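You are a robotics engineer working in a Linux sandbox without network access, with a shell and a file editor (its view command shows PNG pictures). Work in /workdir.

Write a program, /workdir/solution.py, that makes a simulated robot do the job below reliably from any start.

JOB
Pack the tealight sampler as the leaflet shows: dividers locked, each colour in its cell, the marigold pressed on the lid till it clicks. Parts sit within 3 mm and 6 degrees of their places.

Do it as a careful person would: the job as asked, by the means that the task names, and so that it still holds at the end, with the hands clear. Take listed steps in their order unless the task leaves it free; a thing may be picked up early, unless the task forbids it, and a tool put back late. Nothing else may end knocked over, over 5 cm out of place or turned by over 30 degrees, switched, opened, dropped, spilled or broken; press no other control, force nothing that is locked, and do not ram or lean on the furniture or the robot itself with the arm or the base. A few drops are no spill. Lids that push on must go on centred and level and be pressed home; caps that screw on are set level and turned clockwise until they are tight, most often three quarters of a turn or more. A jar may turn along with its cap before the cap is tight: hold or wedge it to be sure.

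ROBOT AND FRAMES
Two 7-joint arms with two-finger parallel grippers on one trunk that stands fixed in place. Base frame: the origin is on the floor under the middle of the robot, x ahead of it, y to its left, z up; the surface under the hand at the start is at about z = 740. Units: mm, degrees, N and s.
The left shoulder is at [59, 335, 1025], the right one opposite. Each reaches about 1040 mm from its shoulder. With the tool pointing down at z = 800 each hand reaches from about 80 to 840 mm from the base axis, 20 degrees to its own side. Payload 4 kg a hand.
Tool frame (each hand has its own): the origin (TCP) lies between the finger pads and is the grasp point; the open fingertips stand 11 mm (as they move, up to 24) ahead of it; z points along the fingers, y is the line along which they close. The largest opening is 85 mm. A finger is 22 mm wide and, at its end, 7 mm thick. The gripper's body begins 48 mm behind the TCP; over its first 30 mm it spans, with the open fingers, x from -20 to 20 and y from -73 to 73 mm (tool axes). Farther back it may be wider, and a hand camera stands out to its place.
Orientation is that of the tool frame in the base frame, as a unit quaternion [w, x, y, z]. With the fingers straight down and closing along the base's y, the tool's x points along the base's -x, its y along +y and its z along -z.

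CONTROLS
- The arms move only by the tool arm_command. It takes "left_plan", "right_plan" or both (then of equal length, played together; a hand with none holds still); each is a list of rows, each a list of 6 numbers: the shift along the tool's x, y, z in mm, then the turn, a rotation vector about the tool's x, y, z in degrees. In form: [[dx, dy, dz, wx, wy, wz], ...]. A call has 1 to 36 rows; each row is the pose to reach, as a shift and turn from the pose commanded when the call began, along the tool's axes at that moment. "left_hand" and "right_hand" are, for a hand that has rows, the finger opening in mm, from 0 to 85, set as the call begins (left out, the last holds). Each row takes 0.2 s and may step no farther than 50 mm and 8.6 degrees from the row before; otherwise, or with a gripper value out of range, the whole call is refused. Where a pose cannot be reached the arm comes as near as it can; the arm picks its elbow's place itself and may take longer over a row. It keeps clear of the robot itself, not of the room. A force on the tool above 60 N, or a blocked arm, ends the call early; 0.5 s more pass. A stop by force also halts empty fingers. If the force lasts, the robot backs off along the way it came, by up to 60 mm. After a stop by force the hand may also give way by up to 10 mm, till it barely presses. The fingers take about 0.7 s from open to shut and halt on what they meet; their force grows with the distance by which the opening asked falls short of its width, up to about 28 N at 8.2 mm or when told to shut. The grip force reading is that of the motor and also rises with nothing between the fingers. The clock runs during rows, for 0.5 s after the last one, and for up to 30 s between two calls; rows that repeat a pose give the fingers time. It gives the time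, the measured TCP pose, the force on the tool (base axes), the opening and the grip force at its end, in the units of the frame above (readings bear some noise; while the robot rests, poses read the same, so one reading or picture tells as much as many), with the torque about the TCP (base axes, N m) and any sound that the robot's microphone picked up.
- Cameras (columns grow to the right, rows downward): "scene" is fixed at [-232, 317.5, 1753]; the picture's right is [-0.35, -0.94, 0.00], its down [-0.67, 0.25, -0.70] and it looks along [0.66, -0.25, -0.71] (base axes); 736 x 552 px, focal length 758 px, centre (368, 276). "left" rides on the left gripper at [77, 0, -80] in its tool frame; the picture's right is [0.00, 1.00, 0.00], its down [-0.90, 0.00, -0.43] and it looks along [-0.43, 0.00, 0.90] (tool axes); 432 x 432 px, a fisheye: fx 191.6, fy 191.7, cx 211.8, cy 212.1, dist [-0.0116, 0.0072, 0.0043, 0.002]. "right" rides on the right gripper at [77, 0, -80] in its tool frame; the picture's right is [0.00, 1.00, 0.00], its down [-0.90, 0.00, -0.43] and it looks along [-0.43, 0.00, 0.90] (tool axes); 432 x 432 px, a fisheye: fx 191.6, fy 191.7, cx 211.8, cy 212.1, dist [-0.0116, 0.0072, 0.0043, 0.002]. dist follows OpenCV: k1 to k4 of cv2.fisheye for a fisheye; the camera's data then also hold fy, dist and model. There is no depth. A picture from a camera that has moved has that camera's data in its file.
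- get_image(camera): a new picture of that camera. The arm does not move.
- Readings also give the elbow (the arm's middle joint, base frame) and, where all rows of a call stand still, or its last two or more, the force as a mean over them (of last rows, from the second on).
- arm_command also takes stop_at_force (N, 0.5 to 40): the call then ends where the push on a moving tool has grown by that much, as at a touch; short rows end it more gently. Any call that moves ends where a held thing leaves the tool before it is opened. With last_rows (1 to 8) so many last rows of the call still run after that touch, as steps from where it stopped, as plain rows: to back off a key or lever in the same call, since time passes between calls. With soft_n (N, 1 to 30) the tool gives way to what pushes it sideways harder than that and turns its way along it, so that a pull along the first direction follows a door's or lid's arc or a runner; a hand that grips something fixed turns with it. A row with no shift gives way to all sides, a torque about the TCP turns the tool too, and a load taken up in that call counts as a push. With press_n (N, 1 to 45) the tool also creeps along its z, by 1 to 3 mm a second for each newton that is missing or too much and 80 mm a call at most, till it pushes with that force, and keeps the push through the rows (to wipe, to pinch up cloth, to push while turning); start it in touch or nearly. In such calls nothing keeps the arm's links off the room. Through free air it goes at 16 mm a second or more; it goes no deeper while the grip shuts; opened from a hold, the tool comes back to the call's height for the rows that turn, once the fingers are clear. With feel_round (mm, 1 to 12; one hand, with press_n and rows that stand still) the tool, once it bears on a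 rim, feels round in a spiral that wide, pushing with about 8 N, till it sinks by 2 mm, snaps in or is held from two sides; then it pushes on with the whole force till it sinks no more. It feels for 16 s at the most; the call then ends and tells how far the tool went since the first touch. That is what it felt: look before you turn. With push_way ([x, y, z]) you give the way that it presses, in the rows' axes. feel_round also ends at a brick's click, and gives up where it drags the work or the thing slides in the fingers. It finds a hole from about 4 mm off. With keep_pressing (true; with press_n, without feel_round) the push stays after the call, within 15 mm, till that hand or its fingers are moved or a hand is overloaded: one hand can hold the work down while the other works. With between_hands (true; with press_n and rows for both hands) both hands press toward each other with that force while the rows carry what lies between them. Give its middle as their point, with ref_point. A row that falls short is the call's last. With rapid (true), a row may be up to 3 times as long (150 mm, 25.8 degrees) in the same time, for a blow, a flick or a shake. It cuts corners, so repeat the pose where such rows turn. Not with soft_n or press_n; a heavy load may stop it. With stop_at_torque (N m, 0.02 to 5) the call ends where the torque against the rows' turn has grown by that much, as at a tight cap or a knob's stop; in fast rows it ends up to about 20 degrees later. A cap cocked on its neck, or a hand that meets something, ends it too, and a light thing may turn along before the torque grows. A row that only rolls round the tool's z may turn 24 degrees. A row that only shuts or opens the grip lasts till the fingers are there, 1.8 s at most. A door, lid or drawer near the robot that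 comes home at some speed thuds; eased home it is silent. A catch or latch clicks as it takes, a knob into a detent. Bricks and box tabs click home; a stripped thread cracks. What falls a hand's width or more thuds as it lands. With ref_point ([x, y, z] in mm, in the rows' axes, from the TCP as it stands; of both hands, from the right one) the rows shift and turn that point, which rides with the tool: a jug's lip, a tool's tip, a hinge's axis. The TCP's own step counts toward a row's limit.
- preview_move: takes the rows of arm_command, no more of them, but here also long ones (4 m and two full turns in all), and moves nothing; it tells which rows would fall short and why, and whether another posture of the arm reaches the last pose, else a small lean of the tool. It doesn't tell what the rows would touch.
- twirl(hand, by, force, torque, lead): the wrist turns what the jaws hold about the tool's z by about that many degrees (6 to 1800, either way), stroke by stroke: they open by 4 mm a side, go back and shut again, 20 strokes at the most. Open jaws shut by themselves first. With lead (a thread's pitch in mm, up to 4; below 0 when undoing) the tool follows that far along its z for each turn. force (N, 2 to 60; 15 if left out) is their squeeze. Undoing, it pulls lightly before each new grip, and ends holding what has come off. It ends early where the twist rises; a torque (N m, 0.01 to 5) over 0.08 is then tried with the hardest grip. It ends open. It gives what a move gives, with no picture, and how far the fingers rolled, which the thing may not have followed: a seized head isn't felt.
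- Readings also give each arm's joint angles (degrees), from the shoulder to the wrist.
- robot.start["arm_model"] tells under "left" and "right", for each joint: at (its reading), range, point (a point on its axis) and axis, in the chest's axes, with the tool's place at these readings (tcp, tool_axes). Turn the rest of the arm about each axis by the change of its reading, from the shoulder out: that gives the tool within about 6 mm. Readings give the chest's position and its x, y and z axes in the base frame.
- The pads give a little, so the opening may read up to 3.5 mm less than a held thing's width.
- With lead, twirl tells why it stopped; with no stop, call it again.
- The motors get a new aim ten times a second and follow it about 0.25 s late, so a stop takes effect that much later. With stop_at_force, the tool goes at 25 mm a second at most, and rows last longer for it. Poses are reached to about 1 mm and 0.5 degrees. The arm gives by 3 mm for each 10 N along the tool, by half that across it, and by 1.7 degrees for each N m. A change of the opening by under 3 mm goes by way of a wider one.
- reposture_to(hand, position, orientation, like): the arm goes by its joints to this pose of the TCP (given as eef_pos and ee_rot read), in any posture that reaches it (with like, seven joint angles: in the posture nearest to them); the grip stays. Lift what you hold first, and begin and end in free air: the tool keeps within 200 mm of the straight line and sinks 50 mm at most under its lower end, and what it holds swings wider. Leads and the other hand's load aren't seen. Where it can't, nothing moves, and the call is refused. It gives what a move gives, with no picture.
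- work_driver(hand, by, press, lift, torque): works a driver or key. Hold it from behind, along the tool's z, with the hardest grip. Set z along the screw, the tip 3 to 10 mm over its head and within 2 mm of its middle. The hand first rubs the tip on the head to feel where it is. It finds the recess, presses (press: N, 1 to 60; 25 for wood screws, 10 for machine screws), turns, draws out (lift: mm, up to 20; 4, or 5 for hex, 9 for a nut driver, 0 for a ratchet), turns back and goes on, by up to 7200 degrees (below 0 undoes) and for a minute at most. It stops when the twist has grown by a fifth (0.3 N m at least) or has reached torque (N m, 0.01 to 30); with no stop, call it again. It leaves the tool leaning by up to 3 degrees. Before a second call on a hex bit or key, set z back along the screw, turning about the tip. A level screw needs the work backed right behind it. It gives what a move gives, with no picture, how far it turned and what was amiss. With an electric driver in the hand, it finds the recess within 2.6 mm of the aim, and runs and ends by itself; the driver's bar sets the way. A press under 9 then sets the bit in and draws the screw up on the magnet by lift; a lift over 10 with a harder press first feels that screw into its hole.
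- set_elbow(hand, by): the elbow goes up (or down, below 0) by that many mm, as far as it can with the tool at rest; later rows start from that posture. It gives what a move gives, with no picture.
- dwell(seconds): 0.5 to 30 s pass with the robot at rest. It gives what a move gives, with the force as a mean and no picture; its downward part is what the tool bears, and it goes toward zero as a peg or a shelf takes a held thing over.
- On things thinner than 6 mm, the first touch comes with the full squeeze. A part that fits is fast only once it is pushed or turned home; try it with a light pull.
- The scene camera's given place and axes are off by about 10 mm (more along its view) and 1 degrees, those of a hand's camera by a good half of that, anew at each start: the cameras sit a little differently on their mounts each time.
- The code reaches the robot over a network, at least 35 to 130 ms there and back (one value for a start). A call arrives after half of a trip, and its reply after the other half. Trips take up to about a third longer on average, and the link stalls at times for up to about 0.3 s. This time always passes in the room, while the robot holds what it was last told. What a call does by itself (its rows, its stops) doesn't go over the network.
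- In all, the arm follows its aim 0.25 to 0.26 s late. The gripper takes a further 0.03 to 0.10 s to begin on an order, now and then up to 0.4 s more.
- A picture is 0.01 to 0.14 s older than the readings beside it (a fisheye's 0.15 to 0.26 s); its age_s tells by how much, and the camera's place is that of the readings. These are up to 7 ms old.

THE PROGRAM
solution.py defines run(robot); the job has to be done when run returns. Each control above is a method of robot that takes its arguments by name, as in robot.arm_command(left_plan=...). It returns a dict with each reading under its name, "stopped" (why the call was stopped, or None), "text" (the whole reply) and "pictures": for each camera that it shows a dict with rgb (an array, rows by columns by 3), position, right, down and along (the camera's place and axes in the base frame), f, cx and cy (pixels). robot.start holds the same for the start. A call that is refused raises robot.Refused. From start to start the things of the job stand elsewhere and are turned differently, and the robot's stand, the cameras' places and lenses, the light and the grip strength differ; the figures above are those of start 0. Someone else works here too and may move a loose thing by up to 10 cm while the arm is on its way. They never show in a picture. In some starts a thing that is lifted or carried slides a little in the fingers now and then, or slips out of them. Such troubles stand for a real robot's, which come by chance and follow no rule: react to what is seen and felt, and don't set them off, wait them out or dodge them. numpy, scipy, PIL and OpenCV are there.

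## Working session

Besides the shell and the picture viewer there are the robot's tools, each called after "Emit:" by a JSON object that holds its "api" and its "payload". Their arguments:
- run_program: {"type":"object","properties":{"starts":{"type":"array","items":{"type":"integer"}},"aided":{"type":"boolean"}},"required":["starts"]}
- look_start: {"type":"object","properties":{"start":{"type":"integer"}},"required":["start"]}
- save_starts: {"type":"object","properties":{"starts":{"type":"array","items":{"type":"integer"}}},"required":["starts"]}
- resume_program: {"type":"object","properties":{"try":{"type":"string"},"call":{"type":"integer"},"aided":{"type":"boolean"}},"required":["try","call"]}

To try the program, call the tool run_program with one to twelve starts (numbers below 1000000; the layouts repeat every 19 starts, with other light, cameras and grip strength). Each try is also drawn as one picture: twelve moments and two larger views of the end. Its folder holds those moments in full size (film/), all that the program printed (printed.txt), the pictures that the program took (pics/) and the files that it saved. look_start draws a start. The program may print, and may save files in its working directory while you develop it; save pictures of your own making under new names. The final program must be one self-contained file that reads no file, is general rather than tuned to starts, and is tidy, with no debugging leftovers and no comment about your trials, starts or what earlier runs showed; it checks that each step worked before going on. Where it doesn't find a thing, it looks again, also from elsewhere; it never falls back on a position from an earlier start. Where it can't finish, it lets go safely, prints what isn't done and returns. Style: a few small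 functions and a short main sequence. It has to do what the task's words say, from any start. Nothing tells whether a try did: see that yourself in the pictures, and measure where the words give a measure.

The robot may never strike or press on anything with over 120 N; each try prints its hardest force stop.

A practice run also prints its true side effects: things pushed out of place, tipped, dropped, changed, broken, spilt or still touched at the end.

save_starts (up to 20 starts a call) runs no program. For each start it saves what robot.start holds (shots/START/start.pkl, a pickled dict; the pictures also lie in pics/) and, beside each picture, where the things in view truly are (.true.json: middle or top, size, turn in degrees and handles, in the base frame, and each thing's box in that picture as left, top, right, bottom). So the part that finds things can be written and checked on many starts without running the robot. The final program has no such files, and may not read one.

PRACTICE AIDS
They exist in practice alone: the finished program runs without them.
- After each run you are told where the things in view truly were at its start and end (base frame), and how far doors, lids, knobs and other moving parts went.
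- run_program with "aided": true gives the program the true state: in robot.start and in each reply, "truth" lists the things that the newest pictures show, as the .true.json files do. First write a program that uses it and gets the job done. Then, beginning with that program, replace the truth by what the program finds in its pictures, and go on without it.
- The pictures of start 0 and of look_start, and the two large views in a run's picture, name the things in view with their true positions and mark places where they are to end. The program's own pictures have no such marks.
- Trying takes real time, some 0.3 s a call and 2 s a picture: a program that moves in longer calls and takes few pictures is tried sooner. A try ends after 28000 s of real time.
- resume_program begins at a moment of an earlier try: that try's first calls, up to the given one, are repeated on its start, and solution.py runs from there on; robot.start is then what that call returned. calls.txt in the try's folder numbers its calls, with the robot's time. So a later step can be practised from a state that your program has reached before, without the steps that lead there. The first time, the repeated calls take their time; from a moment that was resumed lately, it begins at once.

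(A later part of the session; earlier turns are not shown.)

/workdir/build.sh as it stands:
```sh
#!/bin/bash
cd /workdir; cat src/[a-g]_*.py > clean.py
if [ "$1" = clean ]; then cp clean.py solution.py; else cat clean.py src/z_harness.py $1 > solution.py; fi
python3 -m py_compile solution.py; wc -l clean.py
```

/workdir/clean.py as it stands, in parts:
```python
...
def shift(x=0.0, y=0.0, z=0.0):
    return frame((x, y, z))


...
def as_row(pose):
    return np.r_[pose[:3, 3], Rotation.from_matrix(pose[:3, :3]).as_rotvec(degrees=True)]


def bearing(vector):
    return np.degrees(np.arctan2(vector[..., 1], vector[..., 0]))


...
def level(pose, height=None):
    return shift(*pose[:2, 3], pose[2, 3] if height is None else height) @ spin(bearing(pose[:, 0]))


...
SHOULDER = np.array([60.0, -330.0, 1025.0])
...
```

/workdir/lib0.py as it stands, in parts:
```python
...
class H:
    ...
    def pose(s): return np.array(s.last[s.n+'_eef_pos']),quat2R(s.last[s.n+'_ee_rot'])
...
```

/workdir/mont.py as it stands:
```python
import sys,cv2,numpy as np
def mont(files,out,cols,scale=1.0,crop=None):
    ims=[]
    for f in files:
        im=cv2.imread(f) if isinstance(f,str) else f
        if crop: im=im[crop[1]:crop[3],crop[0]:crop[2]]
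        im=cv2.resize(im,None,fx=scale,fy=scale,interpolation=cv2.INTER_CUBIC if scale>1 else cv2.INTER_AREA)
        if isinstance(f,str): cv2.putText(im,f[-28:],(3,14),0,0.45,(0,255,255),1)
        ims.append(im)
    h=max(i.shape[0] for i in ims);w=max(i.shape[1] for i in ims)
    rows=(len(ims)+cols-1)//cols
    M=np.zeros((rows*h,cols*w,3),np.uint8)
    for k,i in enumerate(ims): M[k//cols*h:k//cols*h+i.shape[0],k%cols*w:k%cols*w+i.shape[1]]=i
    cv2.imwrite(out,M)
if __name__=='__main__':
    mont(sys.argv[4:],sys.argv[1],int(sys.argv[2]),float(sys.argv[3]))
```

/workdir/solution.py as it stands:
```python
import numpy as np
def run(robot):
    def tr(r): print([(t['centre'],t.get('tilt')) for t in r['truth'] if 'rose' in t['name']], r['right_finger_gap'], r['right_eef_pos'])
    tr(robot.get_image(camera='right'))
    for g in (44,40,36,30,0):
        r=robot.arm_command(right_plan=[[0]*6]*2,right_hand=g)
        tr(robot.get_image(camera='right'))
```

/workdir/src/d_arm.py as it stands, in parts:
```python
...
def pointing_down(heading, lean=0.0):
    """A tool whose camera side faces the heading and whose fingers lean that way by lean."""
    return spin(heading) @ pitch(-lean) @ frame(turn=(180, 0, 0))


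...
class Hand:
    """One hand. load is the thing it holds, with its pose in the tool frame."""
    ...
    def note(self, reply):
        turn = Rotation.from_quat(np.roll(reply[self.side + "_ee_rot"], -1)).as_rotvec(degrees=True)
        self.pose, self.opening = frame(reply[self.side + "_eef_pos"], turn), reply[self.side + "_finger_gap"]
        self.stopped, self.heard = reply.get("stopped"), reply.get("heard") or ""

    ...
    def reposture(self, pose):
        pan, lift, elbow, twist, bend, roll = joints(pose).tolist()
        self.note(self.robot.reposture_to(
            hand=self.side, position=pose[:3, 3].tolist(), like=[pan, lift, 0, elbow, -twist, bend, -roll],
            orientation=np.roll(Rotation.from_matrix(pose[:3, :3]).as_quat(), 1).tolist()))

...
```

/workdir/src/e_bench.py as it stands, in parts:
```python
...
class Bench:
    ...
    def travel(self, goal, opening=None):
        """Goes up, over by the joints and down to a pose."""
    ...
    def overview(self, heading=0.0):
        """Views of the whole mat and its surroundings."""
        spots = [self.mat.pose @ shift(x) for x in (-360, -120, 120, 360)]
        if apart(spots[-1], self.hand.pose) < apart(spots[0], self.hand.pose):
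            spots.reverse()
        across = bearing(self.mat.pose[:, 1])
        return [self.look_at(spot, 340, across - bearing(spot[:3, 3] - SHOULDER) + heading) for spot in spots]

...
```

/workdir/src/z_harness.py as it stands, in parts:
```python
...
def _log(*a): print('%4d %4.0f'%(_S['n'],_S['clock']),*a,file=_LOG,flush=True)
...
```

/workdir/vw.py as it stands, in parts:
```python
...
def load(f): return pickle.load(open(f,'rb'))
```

View /workdir/m.png

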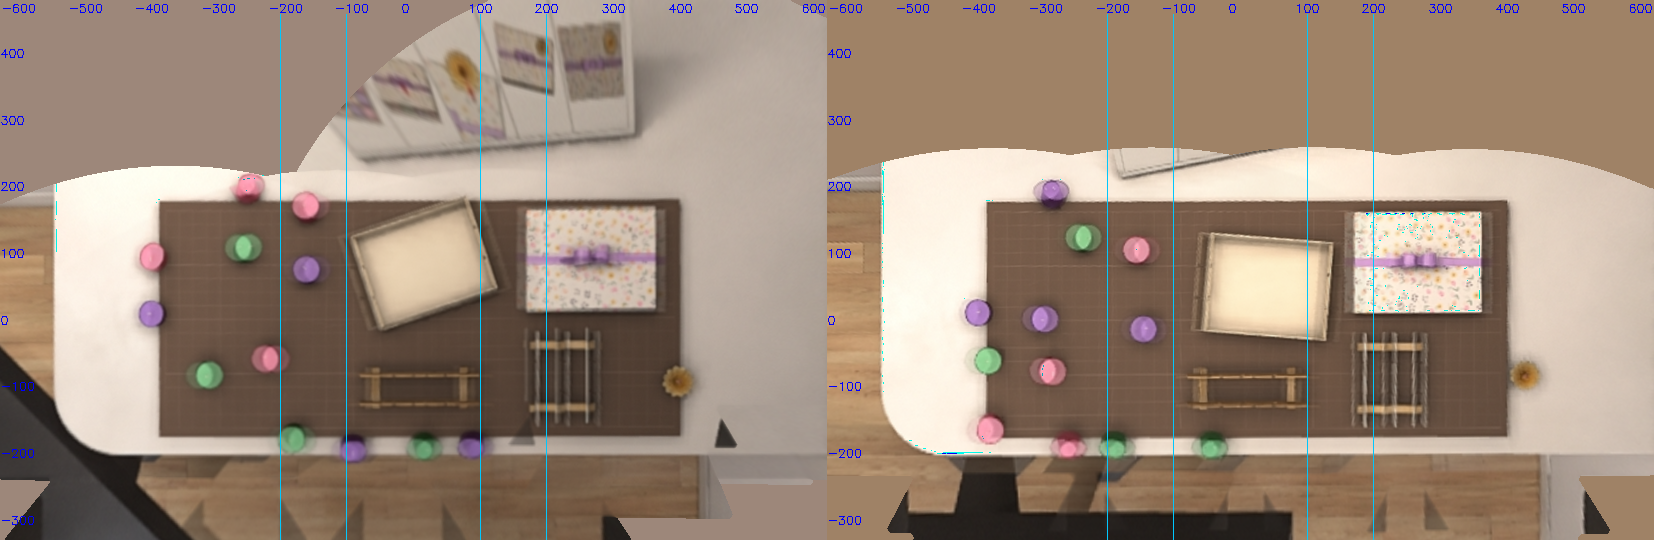

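```bash
cd /workdir && python3 mont.py m.png 4 0.55 shots/{0,2,3,5,7,10,13,16}/pics/000_scene.png
```

```text
(no output)
```

View /workdir/m.png

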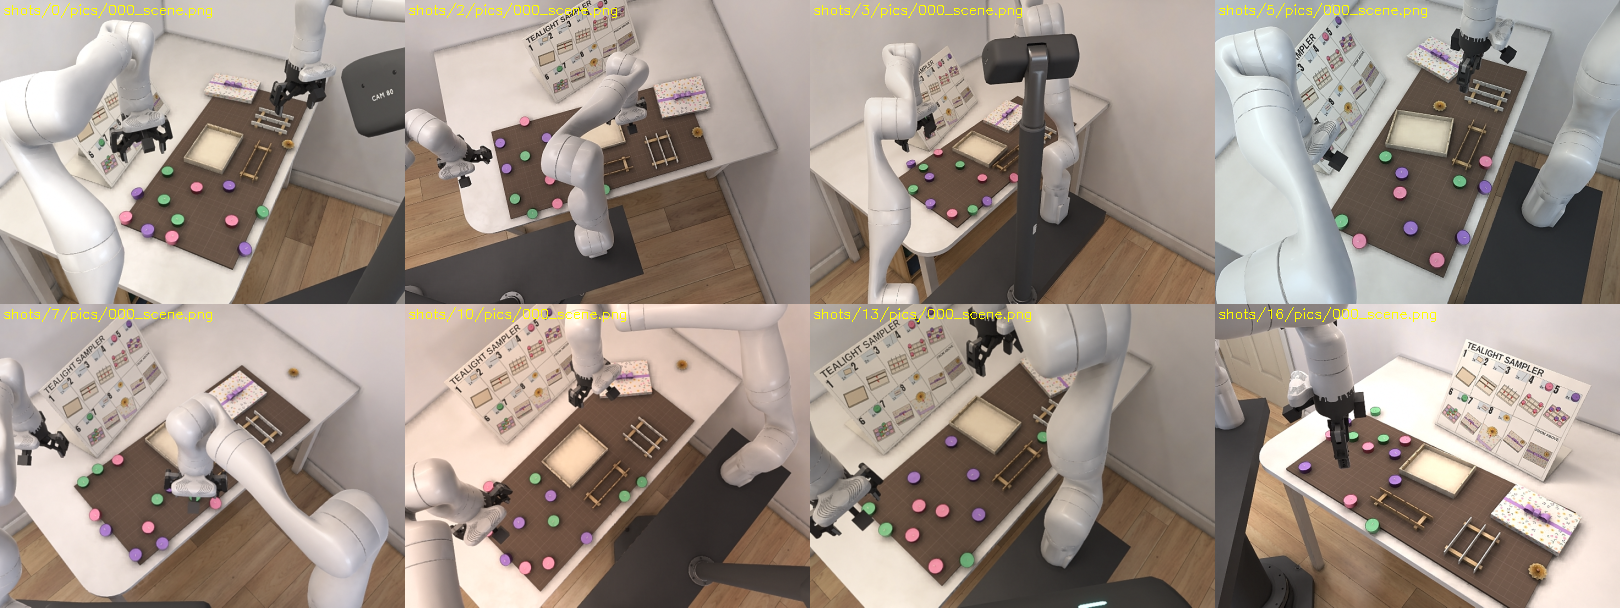

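```bash
cd /workdir && python3 - <<'E'
import re
p='src/e_bench.py';s=open(p).read()
s=s.replace("""        spots = [self.mat.pose @ shift(x) for x in (-360, -120, 120, 360)]""","""        spots = [self.mat.pose @ shift(x, 20) for x in (-360, -120, 120, 360)]""")
s=s.replace("""across - bearing(spot[:3, 3] - SHOULDER) + heading) for spot in spots]""","""across - bearing(spot[:3, 3] - SHOULDER) + heading, 15) for spot in spots]""")
open(p,'w').write(s)
E
cat > x1.py <<'E'
_att=attempt
def attempt(step,bench,*a):
    try: return _att(step,bench,*a)
    except Trouble as t:
        _log('SKIP',step.__name__,t)
        _log('TRUTH',[(t['name'][:7],t['centre'],t.get('yaw'),t.get('tilt')) for t in _S['truth'] if 'divider' in t['name']])
        h=bench.hand
        if h.load:
            bench.travel(shift(*(bench.mat.pose@shift(-470,-60+40*np.random.rand()))[:2,3],745+h.load.shape.height)@level(h.pose@h.load.pose,0)[:3,:3].tolist().__class__ and shift(*(bench.mat.pose@shift(-470,0))[:2,3],800)@pointing_down(bearing((bench.mat.pose@shift(-470,0))[:3,3]-SHOULDER),20)) if False else None
            raise
E
cat > x1.py <<'E'
_att=attempt
def attempt(step,bench,*a):
    try: return _att(step,bench,*a)
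    except Trouble as t:
        _log('SKIP',step.__name__,t)
        _log('TRUTH',[(t['name'][:7],t['centre'],t.get('yaw'),t.get('tilt')) for t in _S['truth'] if 'divider' in t['name']])
        if bench.hand.load: raise
E
./build.sh x1.py
cat > sm.sh <<'E'
#!/bin/bash
for d in /workdir/runs/$1*; do echo "== $d $(tail -1 $d/calls.txt)"; grep -aE "TROUBLE|SKIP|TRUTH|STOP|HEARD|FORCE|NOTE" $d/log.txt | cut -c1-${2:-170} | uniq -f2 | head -${3:-14}; grep -a -v Trouble $d/printed.txt | tail -4 | cut -c1-200; done
E
chmod +x sm.sh
```

```text
908 clean.py
```

Emit:
{"api": "run_program", "payload": {"starts": [1,2,3,5,9,12], "aided": true}}

```text
start 1: the program ran to its end; ended at 480 s after 281 calls; force stops 0; side effects: sampler light8 is still touched; picture: runs/018_start1/film.png
truly, at the start (base frame, mm): sampler tray middle [484.0, -515.0, 758.0], turned 78.0 degrees; long divider middle [284.0, -450.0, 760.0], turned -90.0 degrees; long divider middle [324.0, -450.0, 760.0], turned -90.0 degrees; short divider middle [319.0, -623.0, 760.0], turned 0.0 degrees; short divider middle [319.0, -665.0, 760.0], turned 0.0 degrees; short divider middle [319.0, -707.0, 760.0], turned 0.0 degrees; rose tealight middle [221.0, -421.0, 754.0], turned -142.0 degrees; lavender tealight middle [518.0, -287.0, 756.0], turned -94.0 degrees; mint tealight middle [585.0, -182.0, 755.0], turned -119.0 degrees; rose tealight middle [223.0, -85.0, 755.0], turned 26.0 degrees; lavender tealight middle [346.0, -77.0, 756.0], turned 60.0 degrees; mint tealight middle [585.0, -107.0, 755.0], turned -120.0 degrees; mint tealight middle [299.0, -162.0, 756.0], turned 147.0 degrees; lavender tealight middle [465.0, -64.0, 756.0], turned -21.0 degrees; rose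 tealight middle [379.0, -306.0, 756.0], turned 1.0 degrees; mint tealight middle [244.0, -579.0, 756.0], turned 154.0 degrees
truly, at the end (base frame, mm): sampler tray middle [484.0, -518.0, 758.0], turned 78.0 degrees; long divider middle [462.0, -514.0, 759.0], turned -102.0 degrees; long divider middle [486.0, -506.0, 761.0], turned -98.0 degrees; short divider middle [319.0, -623.0, 760.0], turned 0.0 degrees; short divider middle [319.0, -665.0, 760.0], turned 0.0 degrees; short divider middle [319.0, -707.0, 760.0], turned 0.0 degrees; rose tealight middle [221.0, -421.0, 754.0], turned -142.0 degrees; lavender tealight middle [437.0, -534.0, 759.0], turned -93.0 degrees; mint tealight middle [585.0, -182.0, 755.0], turned -119.0 degrees; rose tealight middle [223.0, -85.0, 755.0], turned 26.0 degrees; lavender tealight middle [346.0, -77.0, 756.0], turned 60.0 degrees; mint tealight middle [585.0, -107.0, 755.0], turned -120.0 degrees; mint tealight middle [299.0, -162.0, 756.0], turned 147.0 degrees; lavender tealight middle [494.0, -449.0, 778.0], turned -23.0 degrees; rose tealight middle [379.0, -306.0, 756.0], turned 1.0 degrees; mint tealight middle [244.0, -579.0, 756.0], turned 154.0 degrees
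Trouble: the long divider left the fingers
Trouble: no long divider is in sight
Trouble: the arm did not get where it was sent
Trouble: the arm did not get where it was sent
Trouble: the arm did not get where it was sent
Trouble: the fingers met something on their way to the rose tealight
Trouble: the rose tealight is not where it was
Trouble: the rose tealight is not where it was
Trouble: the rose tealight is not where it was
Trouble: the lavender tealight does not go into its place
Not done: the lavender tealight does not go into its place

start 2: the program ran to its end; ended at 256 s after 141 calls; force stops 0; side effects: sampler short2 is still touched; picture: runs/018_start2/film.png
truly, at the start (base frame, mm): sampler tray middle [454.0, -450.0, 758.0], turned -90.0 degrees; long divider middle [284.0, -450.0, 760.0], turned -90.0 degrees; long divider middle [324.0, -450.0, 760.0], turned -90.0 degrees; short divider middle [319.0, -623.0, 760.0], turned 0.0 degrees; short divider middle [319.0, -665.0, 760.0], turned 0.0 degrees; short divider middle [319.0, -707.0, 760.0], turned 0.0 degrees; rose tealight middle [577.0, -196.0, 756.0], turned 118.0 degrees; lavender tealight middle [488.0, -261.0, 756.0], turned 69.0 degrees; mint tealight middle [441.0, -166.0, 756.0], turned 102.0 degrees; rose tealight middle [217.0, -344.0, 753.0], turned -141.0 degrees; lavender tealight middle [518.0, -87.0, 756.0], turned -70.0 degrees; mint tealight middle [293.0, -94.0, 756.0], turned 86.0 degrees; mint tealight middle [225.0, -142.0, 756.0], turned -23.0 degrees; lavender tealight middle [325.0, -296.0, 756.0], turned 97.0 degrees; rose tealight middle [326.0, -233.0, 756.0], turned 24.0 degrees; mint tealight middle [232.0, -416.0, 756.0], turned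 123.0 degrees
truly, at the end (base frame, mm): sampler tray middle [454.0, -449.0, 758.0], turned -90.0 degrees; long divider middle [477.0, -449.0, 759.0], turned -90.0 degrees; long divider middle [432.0, -450.0, 759.0], turned -89.0 degrees; short divider middle [454.0, -449.0, 759.0], turned 0.0 degrees; short divider middle [450.0, -494.0, 777.0], turned 1.0 degrees; short divider middle [319.0, -707.0, 760.0], turned 0.0 degrees; rose tealight middle [577.0, -196.0, 756.0], turned 118.0 degrees; lavender tealight middle [488.0, -261.0, 756.0], turned 69.0 degrees; mint tealight middle [441.0, -166.0, 756.0], turned 102.0 degrees; rose tealight middle [217.0, -344.0, 753.0], turned -141.0 degrees; lavender tealight middle [518.0, -87.0, 756.0], turned -70.0 degrees; mint tealight middle [293.0, -94.0, 756.0], turned 86.0 degrees; mint tealight middle [225.0, -142.0, 755.0], turned -23.0 degrees; lavender tealight middle [325.0, -296.0, 756.0], turned 97.0 degrees; rose tealight middle [326.0, -233.0, 756.0], turned 24.0 degrees; mint tealight middle [232.0, -416.0, 756.0], turned 123.0 degrees
Trouble: the short divider does not go into its place
Not done: the short divider does not go into its place

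start 3: the program ran to its end; ended at 329 s after 185 calls; force stops 0; side effects: sampler short3 is still touched; picture: runs/018_start3/film.png
truly, at the start (base frame, mm): sampler tray middle [493.0, -414.0, 758.0], turned 6.0 degrees; long divider middle [334.0, -450.0, 760.0], turned -90.0 degrees; long divider middle [374.0, -450.0, 760.0], turned -90.0 degrees; short divider middle [369.0, -623.0, 760.0], turned 0.0 degrees; short divider middle [369.0, -665.0, 760.0], turned 0.0 degrees; short divider middle [369.0, -707.0, 760.0], turned 0.0 degrees; rose tealight middle [274.0, -370.0, 755.0], turned 12.0 degrees; lavender tealight middle [528.0, -160.0, 756.0], turned -173.0 degrees; mint tealight middle [527.0, -76.0, 756.0], turned 44.0 degrees; rose tealight middle [365.0, -287.0, 756.0], turned 120.0 degrees; lavender tealight middle [646.0, -168.0, 753.0], turned -163.0 degrees; mint tealight middle [485.0, -286.0, 756.0], turned 100.0 degrees; mint tealight middle [586.0, -181.0, 756.0], turned -9.0 degrees; lavender tealight middle [274.0, -210.0, 755.0], turned -101.0 degrees; rose tealight middle [606.0, -281.0, 756.0], turned -164.0 degrees; mint tealight middle [285.0, -146.0, 756.0], turned 156.0 degrees
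truly, at the end (base frame, mm): sampler tray middle [493.0, -414.0, 758.0], turned 5.0 degrees; long divider middle [495.0, -436.0, 759.0], turned 5.0 degrees; long divider middle [491.0, -391.0, 759.0], turned -175.0 degrees; short divider middle [493.0, -414.0, 759.0], turned -85.0 degrees; short divider middle [449.0, -418.0, 759.0], turned -84.0 degrees; short divider middle [537.0, -406.0, 777.0], turned -85.0 degrees; rose tealight middle [274.0, -370.0, 755.0], turned 12.0 degrees; lavender tealight middle [528.0, -160.0, 756.0], turned -173.0 degrees; mint tealight middle [527.0, -76.0, 756.0], turned 44.0 degrees; rose tealight middle [365.0, -287.0, 756.0], turned 120.0 degrees; lavender tealight middle [646.0, -168.0, 753.0], turned -163.0 degrees; mint tealight middle [485.0, -286.0, 756.0], turned 100.0 degrees; mint tealight middle [586.0, -181.0, 756.0], turned -9.0 degrees; lavender tealight middle [274.0, -210.0, 755.0], turned -101.0 degrees; rose tealight middle [606.0, -281.0, 756.0], turned -164.0 degrees; mint tealight middle [285.0, -146.0, 756.0], turned 157.0 degrees
Trouble: the short divider does not go into its place
Not done: the short divider does not go into its place

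start 5: the program crashed; ended at 985 s after 549 calls; force stops 0; side effects: none; picture: runs/018_start5/film.png
truly, at the start (base frame, mm): sampler tray middle [460.0, -433.0, 758.0], turned 13.0 degrees; long divider middle [284.0, -450.0, 760.0], turned -90.0 degrees; long divider middle [324.0, -450.0, 760.0], turned -90.0 degrees; short divider middle [319.0, -623.0, 760.0], turned 0.0 degrees; short divider middle [319.0, -665.0, 760.0], turned 0.0 degrees; short divider middle [319.0, -707.0, 760.0], turned 0.0 degrees; rose tealight middle [425.0, -218.0, 756.0], turned -4.0 degrees; lavender tealight middle [354.0, -137.0, 756.0], turned 149.0 degrees; mint tealight middle [517.0, -308.0, 756.0], turned -116.0 degrees; rose tealight middle [460.0, -54.0, 755.0], turned 34.0 degrees; lavender tealight middle [448.0, -277.0, 756.0], turned -58.0 degrees; mint tealight middle [530.0, -79.0, 756.0], turned 83.0 degrees; mint tealight middle [648.0, -107.0, 748.0], turned -10.0 degrees; lavender tealight middle [217.0, -333.0, 753.0], turned 125.0 degrees; rose tealight middle [259.0, -88.0, 756.0], turned 61.0 degrees; mint tealight middle [287.0, -319.0, 756.0], turned -18.0 degrees
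truly, at the end (base frame, mm): sampler tray middle [458.0, -433.0, 758.0], turned 13.0 degrees; long divider middle [463.0, -454.0, 759.0], turned 13.0 degrees; long divider middle [453.0, -411.0, 759.0], turned 13.0 degrees; short divider middle [458.0, -433.0, 759.0], turned -77.0 degrees; short divider middle [414.0, -443.0, 759.0], turned -77.0 degrees; short divider middle [502.0, -422.0, 759.0], turned -77.0 degrees; rose tealight middle [512.0, -372.0, 759.0], turned -8.0 degrees; lavender tealight middle [354.0, -137.0, 756.0], turned 149.0 degrees; mint tealight middle [471.0, -384.0, 759.0], turned -117.0 degrees; rose tealight middle [522.0, 16.0, 749.0], turned 6.0 degrees; lavender tealight middle [426.0, -394.0, 759.0], turned -52.0 degrees; mint tealight middle [530.0, -79.0, 756.0], turned 83.0 degrees; mint tealight middle [648.0, -107.0, 748.0], turned -10.0 degrees; lavender tealight middle [217.0, -333.0, 753.0], turned 125.0 degrees; rose tealight middle [404.0, -491.0, 759.0], turned 70.0 degrees; mint tealight middle [439.0, -438.0, 759.0], turned -20.0 degrees
mething on their way to the lavender tealight
Trouble: the fingers met something on their way to the lavender tealight
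Trouble: the fingers met something on their way to the lavender tealight
Trouble: the fingers met something on their way to the lavender tealight
Trouble: the fingers met something on their way to the lavender tealight
Trouble: the arm did not get where it was sent
Traceback (most recent call last):
  File "solution.py", line 971, in run
    try: _run(_Proxy(robot))
         ~~~~^^^^^^^^^^^^^^^
  File "solution.py", line 904, in run
    attempt(fill_cell, bench, colour, cell)
    ~~~~~~~^^^^^^^^^^^^^^^^^^^^^^^^^^^^^^^^
  File "solution.py", line 975, in attempt
    try: return _att(step,bench,*a)
                ~~~~^^^^^^^^^^^^^^^
  File "solution.py", line 877, in attempt
    return step(bench, *arguments)
  File "solution.py", line 829, in fill_cell
    pick(bench, colour, release)
    ~~~~^^^^^^^^^^^^^^^^^^^^^^^^
  File "solution.py", line 964, in pick
    _log('PICK',shape.name);return _pick(bench,shape,place)
                                   ~~~~~^^^^^^^^^^^^^^^^^^^
  File "solution.py", line 744, in pick
    thing, view = inspect(bench, nearest(bench, shape, goal), goal)
                  ~~~~~~~^^^^^^^^^^^^^^^^^^^^^^^^^^^^^^^^^^^^^^^^^^
  File "solution.py", line 732, in inspect
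    view = bench.look_from(vantage(expected, expected @ turn @ skew @ hold, 200 if thing.shape is LID else 150))
  File "solution.py", line 523, in look_from
    self.travel(self.cleared(pose), None if self.hand.load else 85)
    ~~~~~~~~~~~^^^^^^^^^^^^^^^^^^^^^^^^^^^^^^^^^^^^^^^^^^^^^^^^^^^^
  File "solution.py", line 517, in travel
    hand.follow([*self.cleared(path), goal, goal], opening=opening)
    ~~~~~~~~~~~^^^^^^^^^^^^^^^^^^^^^^^^^^^^^^^^^^^^^^^^^^^^^^^^^^^^
  File "solution.py", line 415, in follow
    self.note(self.robot.arm_command(**options))
              ~~~~~~~~~~~~~~~~~~~~~~^^^^^^^^^^^
  File "solution.py", line 923, in call
    r=f(**kw);_S['clock']=r.get('clock',_S['clock'])
Refused: row 1 steps farther than a row can; nothing moved

start 9: the program ran to its end; ended at 899 s after 536 calls; force stops 0; side effects: none; picture: runs/018_start9/film.png
truly, at the start (base frame, mm): sampler tray middle [710.0, -68.0, 758.0], turned -45.0 degrees; long divider middle [590.0, -188.0, 760.0], turned -45.0 degrees; long divider middle [618.0, -160.0, 760.0], turned -45.0 degrees; short divider middle [737.0, -286.0, 760.0], turned 45.0 degrees; short divider middle [767.0, -315.0, 760.0], turned 45.0 degrees; short divider middle [796.0, -345.0, 760.0], turned 45.0 degrees; rose tealight middle [462.0, 102.0, 756.0], turned -129.0 degrees; lavender tealight middle [562.0, 202.0, 756.0], turned -176.0 degrees; mint tealight middle [477.0, 210.0, 756.0], turned -18.0 degrees; rose tealight middle [308.0, 51.0, 756.0], turned 169.0 degrees; lavender tealight middle [455.0, -91.0, 756.0], turned -95.0 degrees; mint tealight middle [626.0, 143.0, 756.0], turned -98.0 degrees; mint tealight middle [383.0, 5.0, 756.0], turned -2.0 degrees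; lavender tealight middle [622.0, 59.0, 756.0], turned -125.0 degrees; rose tealight middle [735.0, 56.0, 756.0], turned 52.0 degrees; mint tealight middle [408.0, 187.0, 756.0], turned 70.0 degrees
truly, at the end (base frame, mm): sampler tray middle [712.0, -70.0, 758.0], turned -45.0 degrees; long divider middle [728.0, -55.0, 759.0], turned -45.0 degrees; long divider middle [697.0, -86.0, 759.0], turned -45.0 degrees; short divider middle [712.0, -71.0, 759.0], turned 46.0 degrees; short divider middle [744.0, -102.0, 759.0], turned 45.0 degrees; short divider middle [681.0, -39.0, 759.0], turned 45.0 degrees; rose tealight middle [632.0, -52.0, 759.0], turned -134.0 degrees; lavender tealight middle [730.0, -23.0, 759.0], turned -175.0 degrees; mint tealight middle [729.0, -86.0, 759.0], turned -10.0 degrees; rose tealight middle [308.0, 51.0, 756.0], turned 169.0 degrees; lavender tealight middle [665.0, -21.0, 759.0], turned -91.0 degrees; mint tealight middle [666.0, -85.0, 759.0], turned -106.0 degrees; mint tealight middle [698.0, -54.0, 759.0], turned -8.0 degrees; lavender tealight middle [762.0, -118.0, 759.0], turned -131.0 degrees; rose tealight middle [730.0, -148.0, 759.0], turned 48.0 degrees; mint tealight middle [761.0, -54.0, 759.0], turned 79.0 degrees
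Trouble: the rose tealight is not where it was
Trouble: the rose tealight was not gripped well
Trouble: the rose tealight is not where it was
Trouble: the rose tealight is not where it was
Trouble: the rose tealight is not where it was
doubt lavender tealight 0.875
Trouble: the mint tealight left the fingers
Trouble: the lid is not where it was
Trouble: the lid is not where it was
Trouble: the lid is not where it was
Trouble: the lid is not where it was
Trouble: the lid is not where it was
Trouble: the lid is not where it was

start 12: the program ran to its end; ended at 849 s after 523 calls; force stops 0; side effects: none; picture: runs/018_start12/film.png
truly, at the start (base frame, mm): sampler tray middle [514.0, -357.0, 758.0], turned 3.0 degrees; long divider middle [334.0, -400.0, 760.0], turned -90.0 degrees; long divider middle [374.0, -400.0, 760.0], turned -90.0 degrees; short divider middle [369.0, -573.0, 760.0], turned 0.0 degrees; short divider middle [369.0, -615.0, 760.0], turned 0.0 degrees; short divider middle [369.0, -657.0, 760.0], turned 0.0 degrees; rose tealight middle [637.0, -142.0, 754.0], turned -92.0 degrees; lavender tealight middle [399.0, -1.0, 754.0], turned 134.0 degrees; mint tealight middle [536.0, -200.0, 756.0], turned 8.0 degrees; rose tealight middle [482.0, -33.0, 756.0], turned 105.0 degrees; lavender tealight middle [431.0, -245.0, 756.0], turned 174.0 degrees; mint tealight middle [601.0, -501.0, 756.0], turned -10.0 degrees; mint tealight middle [369.0, -70.0, 756.0], turned 161.0 degrees; lavender tealight middle [285.0, -377.0, 756.0], turned 167.0 degrees; rose tealight middle [284.0, -209.0, 756.0], turned -8.0 degrees; mint tealight middle [344.0, -172.0, 756.0], turned -90.0 degrees
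truly, at the end (base frame, mm): sampler tray middle [516.0, -356.0, 758.0], turned 3.0 degrees; long divider middle [518.0, -378.0, 759.0], turned 4.0 degrees; long divider middle [515.0, -333.0, 759.0], turned -177.0 degrees; short divider middle [516.0, -356.0, 759.0], turned -86.0 degrees; short divider middle [471.0, -359.0, 759.0], turned -86.0 degrees; short divider middle [561.0, -353.0, 759.0], turned -87.0 degrees; rose tealight middle [583.0, -307.0, 759.0], turned 173.0 degrees; lavender tealight middle [586.0, -352.0, 759.0], turned 112.0 degrees; mint tealight middle [537.0, -309.0, 759.0], turned 17.0 degrees; rose tealight middle [451.0, -405.0, 759.0], turned 110.0 degrees; lavender tealight middle [492.0, -313.0, 759.0], turned 177.0 degrees; mint tealight middle [493.0, -355.0, 759.0], turned 18.0 degrees; mint tealight middle [496.0, -400.0, 759.0], turned 168.0 degrees; lavender tealight middle [448.0, -362.0, 759.0], turned 160.0 degrees; rose tealight middle [445.0, -316.0, 759.0], turned -14.0 degrees; mint tealight middle [538.0, -353.0, 759.0], turned -84.0 degrees
Trouble: the fingers met something on their way to the lavender tealight
[np.float32(0.2786765), np.float32(0.15700543)]
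Trouble: the marigold is not where it was
[np.float32(0.28625417), np.float32(0.15512902)]
Trouble: the marigold is not where it was
[np.float32(0.2688554), np.float32(0.16206479)]
Trouble: the marigold is not where it was
```

```bash
cd /workdir; ./sm.sh 018_start1 150 12 | head -16; grep -a -n -B12 -A3 "left the fingers" runs/018_start1/log.txt | cut -c1-190 | head -30; tail -22 runs/018_start2/log.txt | cut -c1-190
```

```text
== /workdir/runs/018_start1 281 480.2 s arm_command
  57  131 TROUBLE the long divider left the fingers
 105  220 TROUBLE no long divider is in sight
 115  238 TROUBLE the arm did not get where it was sent
 115  238 SKIP lock_divider the arm did not get where it was sent
 115  238 TRUTH [('long di', [462.0, -514.0, 759.0], -102.0, 0), ('long di', [486.0, -506.0, 762.0], -98.0, 90), ('short d', [319.0, -623.0, 760.0], 0
 116  240 TROUBLE the arm did not get where it was sent
 120  246 SKIP lock_divider the arm did not get where it was sent
 120  246 TRUTH [('long di', [462.0, -514.0, 759.0], -102.0, 0), ('long di', [486.0, -506.0, 762.0], -98.0, 90), ('short d', [319.0, -623.0, 760.0], 0
 121  247 TROUBLE the arm did not get where it was sent
 125  253 SKIP lock_divider the arm did not get where it was sent
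 125  253 TRUTH [('long di', [462.0, -514.0, 759.0], -102.0, 0), ('long di', [486.0, -506.0, 762.0], -98.0, 90), ('short d', [319.0, -623.0, 760.0], 0
 126  254 TROUBLE the arm did not get where it was sent
Not done: the lavender tealight does not go into its place
== /workdir/runs/018_start12 523 849.3 s get_image
 330  551 TROUBLE the fingers met something on their way to the lavender tealight
19-  33   90   fit measure_load long  q0.92 [ 324 -450  814  -90    0] d [ 0.4  0.  -0.1] vs true [ 0.2  0.1 -0.2] yaw -0.2 tilt 1 
20-  35   93   fit measure_tray tray q0.96 [ 484 -515  769   78    0] d [-0.3  0.1 -0.1] vs true [-0.1 -0.2  1.1] yaw -0.5 tilt 0 
21-  35   93   fit measure_load long  q0.92 [ 503 -427  856 -102    0] d [-0.1  0.  -0.1] vs true [ 0.5  0.1 -0.4] yaw -0.3 tilt 0 
22-  40  102   touch 4 left 11.4 stopped err [ -1.   -0.7 -11.4  -0.2   0.5  -0.3] gap 1.9 q [-20 103   6  40 -79]
23-  42  105   fit measure_tray tray q0.96 [ 484 -516  769   78    0] d [-0.6 -0.   0.1] vs true [-0.2  0.2  1.1] yaw -0.3 tilt 0 
24-  42  105   fit measure_load long  q0.95 [ 504 -426  858 -102    0] d [ 0.1  0.1 -0.1] vs true [-0.3 -0.1  0.4] yaw -0.4 tilt 0 
25-  47  114   touch 4 left 15.3 stopped err [ -2.2   0.8 -15.1  -0.2  -0.    0. ] gap 1.9 q [-20 103   5  41 -78]
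26-  49  117   fit measure_tray tray q0.95 [ 484 -515  769   78    0] d [ 0.6 -0.2 -0.1] vs true [ 0.1 -0.3  1.1] yaw -0.4 tilt 0 
27-  49  117   fit measure_load long  q0.89 [ 504 -429  856 -102    0] d [-0.2  0.2 -0. ] vs true [ 0.7  0.1 -0.1] yaw -0.4 tilt 0 
28-  54  126   touch 4 left 15.9 stopped err [ -3.4  -1.9 -15.5   0.1  -0.5   0.3] gap 1.9 q [-20 103   4  41 -77]
29-  56  128   fit measure_tray tray q0.96 [ 484 -516  769   78    0] d [-0.9  0.2  0.2] vs true [-0.2 -0.2  1.1] yaw -0.2 tilt 0 
30-  56  128   fit measure_load long  q0.92 [ 505 -427  857 -102    0] d [ 0.1 -0.1 -0. ] vs true [-0.4 -0.3 -0. ] yaw -0.4 tilt 1 
31:  57  131 TROUBLE the long divider left the fingers
32-  68  151   search rose tealight 0.32(219,-421) 0.28(379,-305) 0.28(383,-227) 0.27(221,-85) 0.02(465,-75) 0.01(357,-85)
33-  68  151   search lavender tealight 0.39(345,-77) 0.38(467,-63) 0.36(445,-203) 0.36(521,-287) 0.02(215,-85) 0.01(211,-423)
34-  68  151   search mint tealight 0.39(297,-163) 0.38(241,-579) 0.37(587,-183) 0.37(587,-107) 0.00(419,-21) 0.00(207,-231)
 101  195   fit measure_load short q1.00 [ 319 -665  813    1    0] d [ 0.5 -0.4  0.1] vs true [ 0.9 -0.8 -0.2] yaw -0.4 tilt 0 
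 103  198   fit measure_tray tray q1.00 [ 454 -449  769   91    0] d [-0.   0.1 -0. ] vs true [-0.2  0.5  0.5] yaw 0.8 tilt 0 
 103  198   fit measure_load short q0.89 [ 380 -451  843    1    0] d [ 0.  -0.   0.2] vs true [ 0.8 -0.9  0.1] yaw -0.2 tilt 0 
 106  204   touch 4 left 18.0 stopped err [  1.1   0.6 -18.    0.3   0.   -0.1] gap 1.9 q [-35 108  34  42  -8]
 108  206   fit measure_tray tray q1.00 [ 454 -448  769   91    0] d [ 0.1  0.  -0. ] vs true [-0.2  0.5  0.5] yaw 0.7 tilt 0 
 108  206   fit measure_load short q1.00 [ 376 -449  842    0    0] d [-1.7 -0.1  0. ] vs true [-1.8 -0.2  0.2] yaw 0.4 tilt 0 
 113  215   touch 4 left 17.8 stopped err [  1.    0.5 -17.8   0.3   0.2   0. ] gap 1.9 q [-34 108  34  41  -8]
 115  217   fit measure_tray tray q1.00 [ 454 -448  769   91    0] d [ 0.1 -0.2  0. ] vs true [-0.1  0.6  0.5] yaw 0.8 tilt 0 
 115  217   fit measure_load short q1.00 [ 378 -450  840    1    0] d [1.5 0.  0.2] vs true [ 0.  -0.7  0.5] yaw -0.1 tilt 0 
 120  225   touch 4 left 17.4 stopped err [ -1.8  -0.4 -17.4   0.   -0.5  -0.1] gap 1.9 q [-33 108  33  42  -7]
 122  227   fit measure_tray tray q1.00 [ 455 -449  769   91    0] d [-0.6 -0.9  0.4] vs true [-0.2  0.1  0.5] yaw 0.2 tilt 0 
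 122  227   fit measure_load short q1.00 [ 377 -451  843    1    0] d [ 0.2 -0.2 -0. ] vs true [ 0.8 -0.6  0.1] yaw 0.7 tilt 0 
 127  236   touch 4 left 17.6 stopped err [ -0.6   0.1 -17.6   0.1  -0.2  -0. ] gap 1.9 q [-33 108  33  41  -6]
 129  238   fit measure_tray tray q1.00 [ 454 -449  769   91    0] d [-0.6  0.7 -0.2] vs true [ 0.2 -0.5  0.5] yaw -0.1 tilt 0 
 129  238   fit measure_load short q1.00 [ 376 -451  841    1    0] d [-1.7  0.1  0. ] vs true [-1.5 -0.8 -0.1] yaw 0.2 tilt 0 
 134  246   touch 4 left 18.1 stopped err [ -1.5  -1.1 -18.1   0.3   0.    0.1] gap 1.9 q [-33 107  32  41  -6]
 136  248   fit measure_tray tray q1.00 [ 454 -449  769   91    0] d [ 0.1 -0.   0. ] vs true [ 0.2 -0.4  0.5] yaw -0.1 tilt 0 
 136  248   fit measure_load short q1.00 [ 378 -451  841    1    0] d [ 1.8 -0.   0.1] vs true [ 0.8 -1.1  0.3] yaw 1.0 tilt 0 
 141  256   touch 4 left 19.0 stopped err [  0.5   0.2 -19.    0.2   0.1  -0. ] gap 1.9 q [-32 109  32  40  -6]
 141  256 TROUBLE the short divider does not go into its place
 141  256 SKIP lock_divider the short divider does not go into its place
 141  256 TRUTH [('long di', [477.0, -449.0, 759.0], -90.0, 0), ('long di', [432.0, -450.0, 759.0], -89.0, 0), ('short d', [454.0, -449.0, 759.0], 0.0, 0), ('short d', [450.0, -494.0, 777.0]
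```

```bash
cd /workdir && ls *.py; grep -a -h "touch" runs/01[68]_*/log.txt | awk '{ $1="";$2=""; print }' | grep -v stopped | sed 's/.*err \[\([^]]*\)\].*/\1/' > /tmp/e.txt; python3 -c "
import numpy as np
e=np.loadtxt('/tmp/e.txt');print(e.shape,e.mean(0).round(2),e.std(0).round(2),np.abs(e).max(0))"; for s in 5 9 12; do echo == $s; grep -aE "TROUBLE|STOP|FORCE" runs/018_start$s/log.txt | cut -c1-120 | uniq -f2 | head -14; done
```

```text
cal0.py
clean.py
col.py
core0.py
dev.py
exp1.py
exp2.py
exp3.py
exp4.py
lib0.py
meas.py
mont.py
pm.py
solution.py
t1.py
t2.py
t3.py
t4.py
t5.py
t6.py
vw.py
x1.py
(126, 6) [ 0.02 -0.11 -0.81  0.02 -0.2   0.01] [0.84 0.83 3.2  0.25 0.75 0.19] [ 3.8  6.3 13.2  1.8  3.8  0.4]
== 5
 190  343 TROUBLE the rose tealight is not where it was
 330  615 TROUBLE the arm did not get where it was sent
 361  658 TROUBLE the fingers met something on their way to the lavender tealight
 536  955 TROUBLE the arm did not get where it was sent
== 9
  41   96    FORCE [-0.8, 0.0, 9.0]
  63  131    FORCE [-2.4, -1.0, 9.2]
  93  178    FORCE [-1.2, -0.7, 10.1]
 114  212    FORCE [-3.9, -2.2, 10.8]
 145  260 TROUBLE the rose tealight is not where it was
 210  357    FORCE [-0.3, -7.1, 15.3]
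 210  357 TROUBLE the rose tealight was not gripped well
 246  424 TROUBLE the rose tealight is not where it was
 446  722    STOP stopped in row 15 (right hand): the held thing left the tool; the commanded pose is now the measured o
 446  722 TROUBLE the mint tealight left the fingers
 482  782 TROUBLE the lid is not where it was
== 12
 330  551 TROUBLE the fingers met something on their way to the lavender tealight
 485  778 TROUBLE the marigold is not where it was
```

```bash
cd /workdir && cat > x2.py <<'E'
def run(robot):
    import pickle
    h=Hand(robot,'right');out=[]
    h.reposture(shift(440,-450,900)@pointing_down(0))
    def mv(tag,rows,**k):
        p=h.pose;r=robot.arm_command(right_plan=[list(map(float,x)) for x in rows],**k);h.note(r)
        out.append((tag,np.array(rows[-1],float),as_row(inv(p)@h.pose),r['right_joint angles'],r['clock']))
    Z=lambda *v:list(v)+[0]*(6-len(v))
    for i in range(4): mv('hold',[Z()]*2)
    for i in range(6): mv('down3',[Z(0,0,3)]*2)
    for i in range(4): mv('down3 1row',[Z(0,0,3)])
    for i in range(3): mv('hold',[Z()]*2)
    for a in (0.3,0.3,0.3,0.3,-0.3,-0.3,-0.3,-0.3,1,1,-1,-1,1,-1): mv('y',[Z(0,a,0)]*2)
    for a in (0.3,0.3,0.3,0.3,-0.3,-0.3,-0.3,-0.3,1,1,-1,-1,1,-1): mv('x',[Z(a,0,0)]*2)
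    for i in range(5):
        mv('up15',[Z(0,0,-15)]*2);mv('saf15',[Z(0,0,2.5*k) for k in range(1,7)],stop_at_force=4);mv('hold',[Z()]*2)
    for i in range(5):
        mv('up15',[Z(0,0,-15)]*2);mv('dn15',[Z(0,0,2.5*k) for k in (1,2,3,4,5,6,6,6)])
    pickle.dump(out,open('o.pkl','wb'))
E
cat src/[a-g]_*.py x2.py > solution.py
```

```text
(no output)
```

Emit:
{"api": "run_program", "payload": {"starts": [6], "aided": true}}

```text
start 6: the program ran to its end; ended at 86 s after 71 calls; force stops 0; side effects: none; picture: runs/019_start6/film.png
truly, at the start (base frame, mm): sampler tray middle [454.0, -400.0, 758.0], turned -90.0 degrees; long divider middle [284.0, -400.0, 760.0], turned -90.0 degrees; long divider middle [324.0, -400.0, 760.0], turned -90.0 degrees; short divider middle [319.0, -573.0, 760.0], turned 0.0 degrees; short divider middle [319.0, -615.0, 760.0], turned 0.0 degrees; short divider middle [319.0, -657.0, 760.0], turned 0.0 degrees; rose tealight middle [569.0, -36.0, 756.0], turned -18.0 degrees; lavender tealight middle [375.0, -192.0, 756.0], turned -164.0 degrees; mint tealight middle [565.0, -147.0, 756.0], turned -180.0 degrees; rose tealight middle [506.0, -237.0, 756.0], turned -86.0 degrees; lavender tealight middle [263.0, -263.0, 756.0], turned -164.0 degrees; mint tealight middle [393.0, -250.0, 756.0], turned -177.0 degrees; mint tealight middle [232.0, -41.0, 756.0], turned 62.0 degrees; lavender tealight middle [557.0, -350.0, 756.0], turned -84.0 degrees; rose tealight middle [455.0, -16.0, 756.0], turned -19.0 degrees; mint tealight middle [318.0, -36.0, 756.0], turned -3.0 degrees
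truly, at the end (base frame, mm): sampler tray middle [454.0, -400.0, 758.0], turned -90.0 degrees; long divider middle [284.0, -400.0, 760.0], turned -90.0 degrees; long divider middle [324.0, -400.0, 760.0], turned -90.0 degrees; short divider middle [319.0, -573.0, 760.0], turned 0.0 degrees; short divider middle [319.0, -615.0, 760.0], turned 0.0 degrees; short divider middle [319.0, -657.0, 760.0], turned 0.0 degrees; rose tealight middle [569.0, -36.0, 756.0], turned -18.0 degrees; lavender tealight middle [375.0, -192.0, 756.0], turned -164.0 degrees; mint tealight middle [565.0, -147.0, 756.0], turned -180.0 degrees; rose tealight middle [506.0, -237.0, 756.0], turned -86.0 degrees; lavender tealight middle [263.0, -263.0, 756.0], turned -164.0 degrees; mint tealight middle [393.0, -250.0, 756.0], turned -177.0 degrees; mint tealight middle [232.0, -41.0, 756.0], turned 62.0 degrees; lavender tealight middle [557.0, -350.0, 756.0], turned -84.0 degrees; rose tealight middle [455.0, -16.0, 756.0], turned -19.0 degrees; mint tealight middle [318.0, -36.0, 756.0], turned -3.0 degrees
```

```bash
cd /workdir && python3 - <<'E'
import pickle,glob,numpy as np
np.set_printoptions(precision=2,suppress=True,linewidth=200,sign=' ')
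o=pickle.load(open(sorted(glob.glob('runs/*/o.pkl'))[-1],'rb'))
c=np.zeros(6)
for t,cmd,got,q,clk in o:
    c+=got-cmd
    print('%-6s'%t[:6],cmd[:3].tolist(),'cum err',' '.join('%5.2f'%v for v in c))
E
```

```text
hold   [0.0, 0.0, 0.0] cum err  0.10  0.00 -0.10 -0.00  0.11  0.00
hold   [0.0, 0.0, 0.0] cum err  0.10  0.00 -0.10 -0.00  0.11  0.00
hold   [0.0, 0.0, 0.0] cum err  0.10  0.00 -0.10 -0.00  0.11  0.00
hold   [0.0, 0.0, 0.0] cum err  0.10  0.00 -0.10 -0.00  0.11  0.00
down3  [0.0, 0.0, 3.0] cum err  0.10  0.19  0.30  0.11 -0.00 -0.00
down3  [0.0, 0.0, 3.0] cum err  0.51  0.09  0.80  0.11 -0.00 -0.00
down3  [0.0, 0.0, 3.0] cum err  0.11 -0.51  0.30  0.11 -0.00 -0.00
down3  [0.0, 0.0, 3.0] cum err  0.02 -0.31  0.00  0.11 -0.00 -0.00
down3  [0.0, 0.0, 3.0] cum err  0.32 -0.21  0.10 -0.00  0.11  0.00
down3  [0.0, 0.0, 3.0] cum err  0.72 -0.11  0.40 -0.00  0.11  0.00
down3  [0.0, 0.0, 3.0] cum err  0.52 -0.22  0.50  0.11 -0.00 -0.00
down3  [0.0, 0.0, 3.0] cum err  0.83 -0.12  0.60  0.11 -0.00 -0.00
down3  [0.0, 0.0, 3.0] cum err  1.03 -0.02 -0.20  0.11  0.11 -0.00
down3  [0.0, 0.0, 3.0] cum err  0.53  0.78  0.30  0.11 -0.00  0.11
hold   [0.0, 0.0, 0.0] cum err  0.73  0.78  0.10  0.00  0.11  0.00
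hold   [0.0, 0.0, 0.0] cum err  0.73  0.78  0.10  0.00  0.11  0.00
hold   [0.0, 0.0, 0.0] cum err  0.73  0.78  0.10  0.00  0.11  0.00
y      [0.0, 0.3, 0.0] cum err  0.73  0.48  0.10  0.00  0.11  0.00
y      [0.0, 0.3, 0.0] cum err  0.73  0.18  0.10  0.00  0.11  0.00
y      [0.0, 0.3, 0.0] cum err  0.73 -0.12  0.10  0.00  0.11  0.00
y      [0.0, 0.3, 0.0] cum err  0.73 -0.42  0.10  0.00  0.11  0.00
y      [0.0, -0.3, 0.0] cum err  0.23 -0.22  1.20  0.11  0.00  0.00
y      [0.0, -0.3, 0.0] cum err  0.33  0.08  1.10  0.00  0.11  0.00
y      [0.0, -0.3, 0.0] cum err  0.33  0.38  1.10  0.00  0.11  0.00
y      [0.0, -0.3, 0.0] cum err  0.33  0.68  1.10  0.00  0.11  0.00
y      [0.0, 1.0, 0.0] cum err  0.63 -0.32 -0.20  0.00  0.11  0.00
y      [0.0, 1.0, 0.0] cum err  0.73  0.28  0.80  0.00  0.11  0.00
y      [0.0, -1.0, 0.0] cum err -0.27  0.48 -0.20  0.00  0.11  0.00
y      [0.0, -1.0, 0.0] cum err -0.27 -0.22  1.00  0.00  0.00  0.00
y      [0.0, 1.0, 0.0] cum err  0.03  0.48 -0.20  0.00  0.11  0.00
y      [0.0, -1.0, 0.0] cum err -0.07 -0.12 -0.40  0.00  0.11  0.00
x      [0.3, 0.0, 0.0] cum err -0.27 -0.12 -0.40  0.00  0.11  0.00
x      [0.3, 0.0, 0.0] cum err  0.23  0.48 -0.10  0.00  0.11  0.00
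x      [0.3, 0.0, 0.0] cum err  0.43 -0.12 -0.00  0.00  0.11  0.00
x      [0.3, 0.0, 0.0] cum err  0.03 -0.12 -0.00  0.00  0.11  0.00
x      [-0.3, 0.0, 0.0] cum err  0.33 -0.12 -0.00  0.00  0.11  0.00
x      [-0.3, 0.0, 0.0] cum err  0.63 -0.12 -0.00  0.00  0.11  0.00
x      [-0.3, 0.0, 0.0] cum err  0.93 -0.12 -0.00  0.00  0.11  0.00
x      [-0.3, 0.0, 0.0] cum err  1.23 -0.12 -0.00  0.00  0.11  0.00
x      [1.0, 0.0, 0.0] cum err  0.23 -0.12 -0.00  0.00  0.11  0.00
x      [1.0, 0.0, 0.0] cum err  0.83 -0.22  1.00  0.00  0.11  0.00
x      [-1.0, 0.0, 0.0] cum err  0.33 -0.22  0.90  0.00  0.11  0.00
x      [-1.0, 0.0, 0.0] cum err  0.53  0.88  1.00  0.11  0.11  0.00
x      [1.0, 0.0, 0.0] cum err  0.43 -0.12  0.40  0.00  0.11  0.00
x      [-1.0, 0.0, 0.0] cum err  0.13  0.08  0.50  0.00  0.11  0.00
up15   [0.0, 0.0, -15.0] cum err  0.23  0.11 -0.00  0.00  0.11  0.00
saf15  [0.0, 0.0, 15.0] cum err  0.53 -0.12  0.60  0.00  0.11  0.00
hold   [0.0, 0.0, 0.0] cum err  0.53  0.08  0.80  0.00  0.11  0.00
up15   [0.0, 0.0, -15.0] cum err -0.27 -0.69 -0.00  0.00  0.11  0.00
saf15  [0.0, 0.0, 15.0] cum err -0.07 -0.42  0.60  0.11  0.00  0.00
hold   [0.0, 0.0, 0.0] cum err  0.23 -0.32  0.20  0.00  0.11  0.00
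up15   [0.0, 0.0, -15.0] cum err -0.17 -0.39  0.60  0.00  0.11  0.00
saf15  [0.0, 0.0, 15.0] cum err  0.33 -0.42  0.50  0.11  0.00  0.00
hold   [0.0, 0.0, 0.0] cum err  0.43 -0.42  0.50  0.00  0.11  0.00
up15   [0.0, 0.0, -15.0] cum err  0.83  0.51  0.20  0.00  0.11  0.00
saf15  [0.0, 0.0, 15.0] cum err  0.63  0.58  0.20  0.11  0.00  0.00
hold   [0.0, 0.0, 0.0] cum err  0.83  0.58  0.10  0.00  0.11  0.00
up15   [0.0, 0.0, -15.0] cum err  0.33  0.51  0.30  0.00  0.11  0.00
saf15  [0.0, 0.0, 15.0] cum err  0.13 -0.62  0.70  0.11  0.00  0.00
hold   [0.0, 0.0, 0.0] cum err  0.43 -0.42  0.29  0.00  0.11  0.00
up15   [0.0, 0.0, -15.0] cum err -0.07 -0.49  0.19  0.00  0.11  0.00
dn15   [0.0, 0.0, 15.0] cum err  0.63 -0.82 -0.01  0.00  0.11  0.00
up15   [0.0, 0.0, -15.0] cum err -0.07  0.01 -0.00  0.00  0.11  0.00
dn15   [0.0, 0.0, 15.0] cum err  0.23 -0.22  0.40  0.11  0.00  0.00
up15   [0.0, 0.0, -15.0] cum err  0.70  0.48 -0.01  0.11  0.11  0.00
dn15   [0.0, 0.0, 15.0] cum err  0.50  0.28  0.29  0.11  0.00  0.00
up15   [0.0, 0.0, -15.0] cum err  0.47 -0.12 -0.01  0.00  0.11  0.00
dn15   [0.0, 0.0, 15.0] cum err  0.47 -0.35  0.69  0.00  0.11  0.00
up15   [0.0, 0.0, -15.0] cum err  0.07  0.28  0.50  0.00  0.11  0.00
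dn15   [0.0, 0.0, 15.0] cum err  0.17 -0.55  0.49  0.11  0.00  0.00
```

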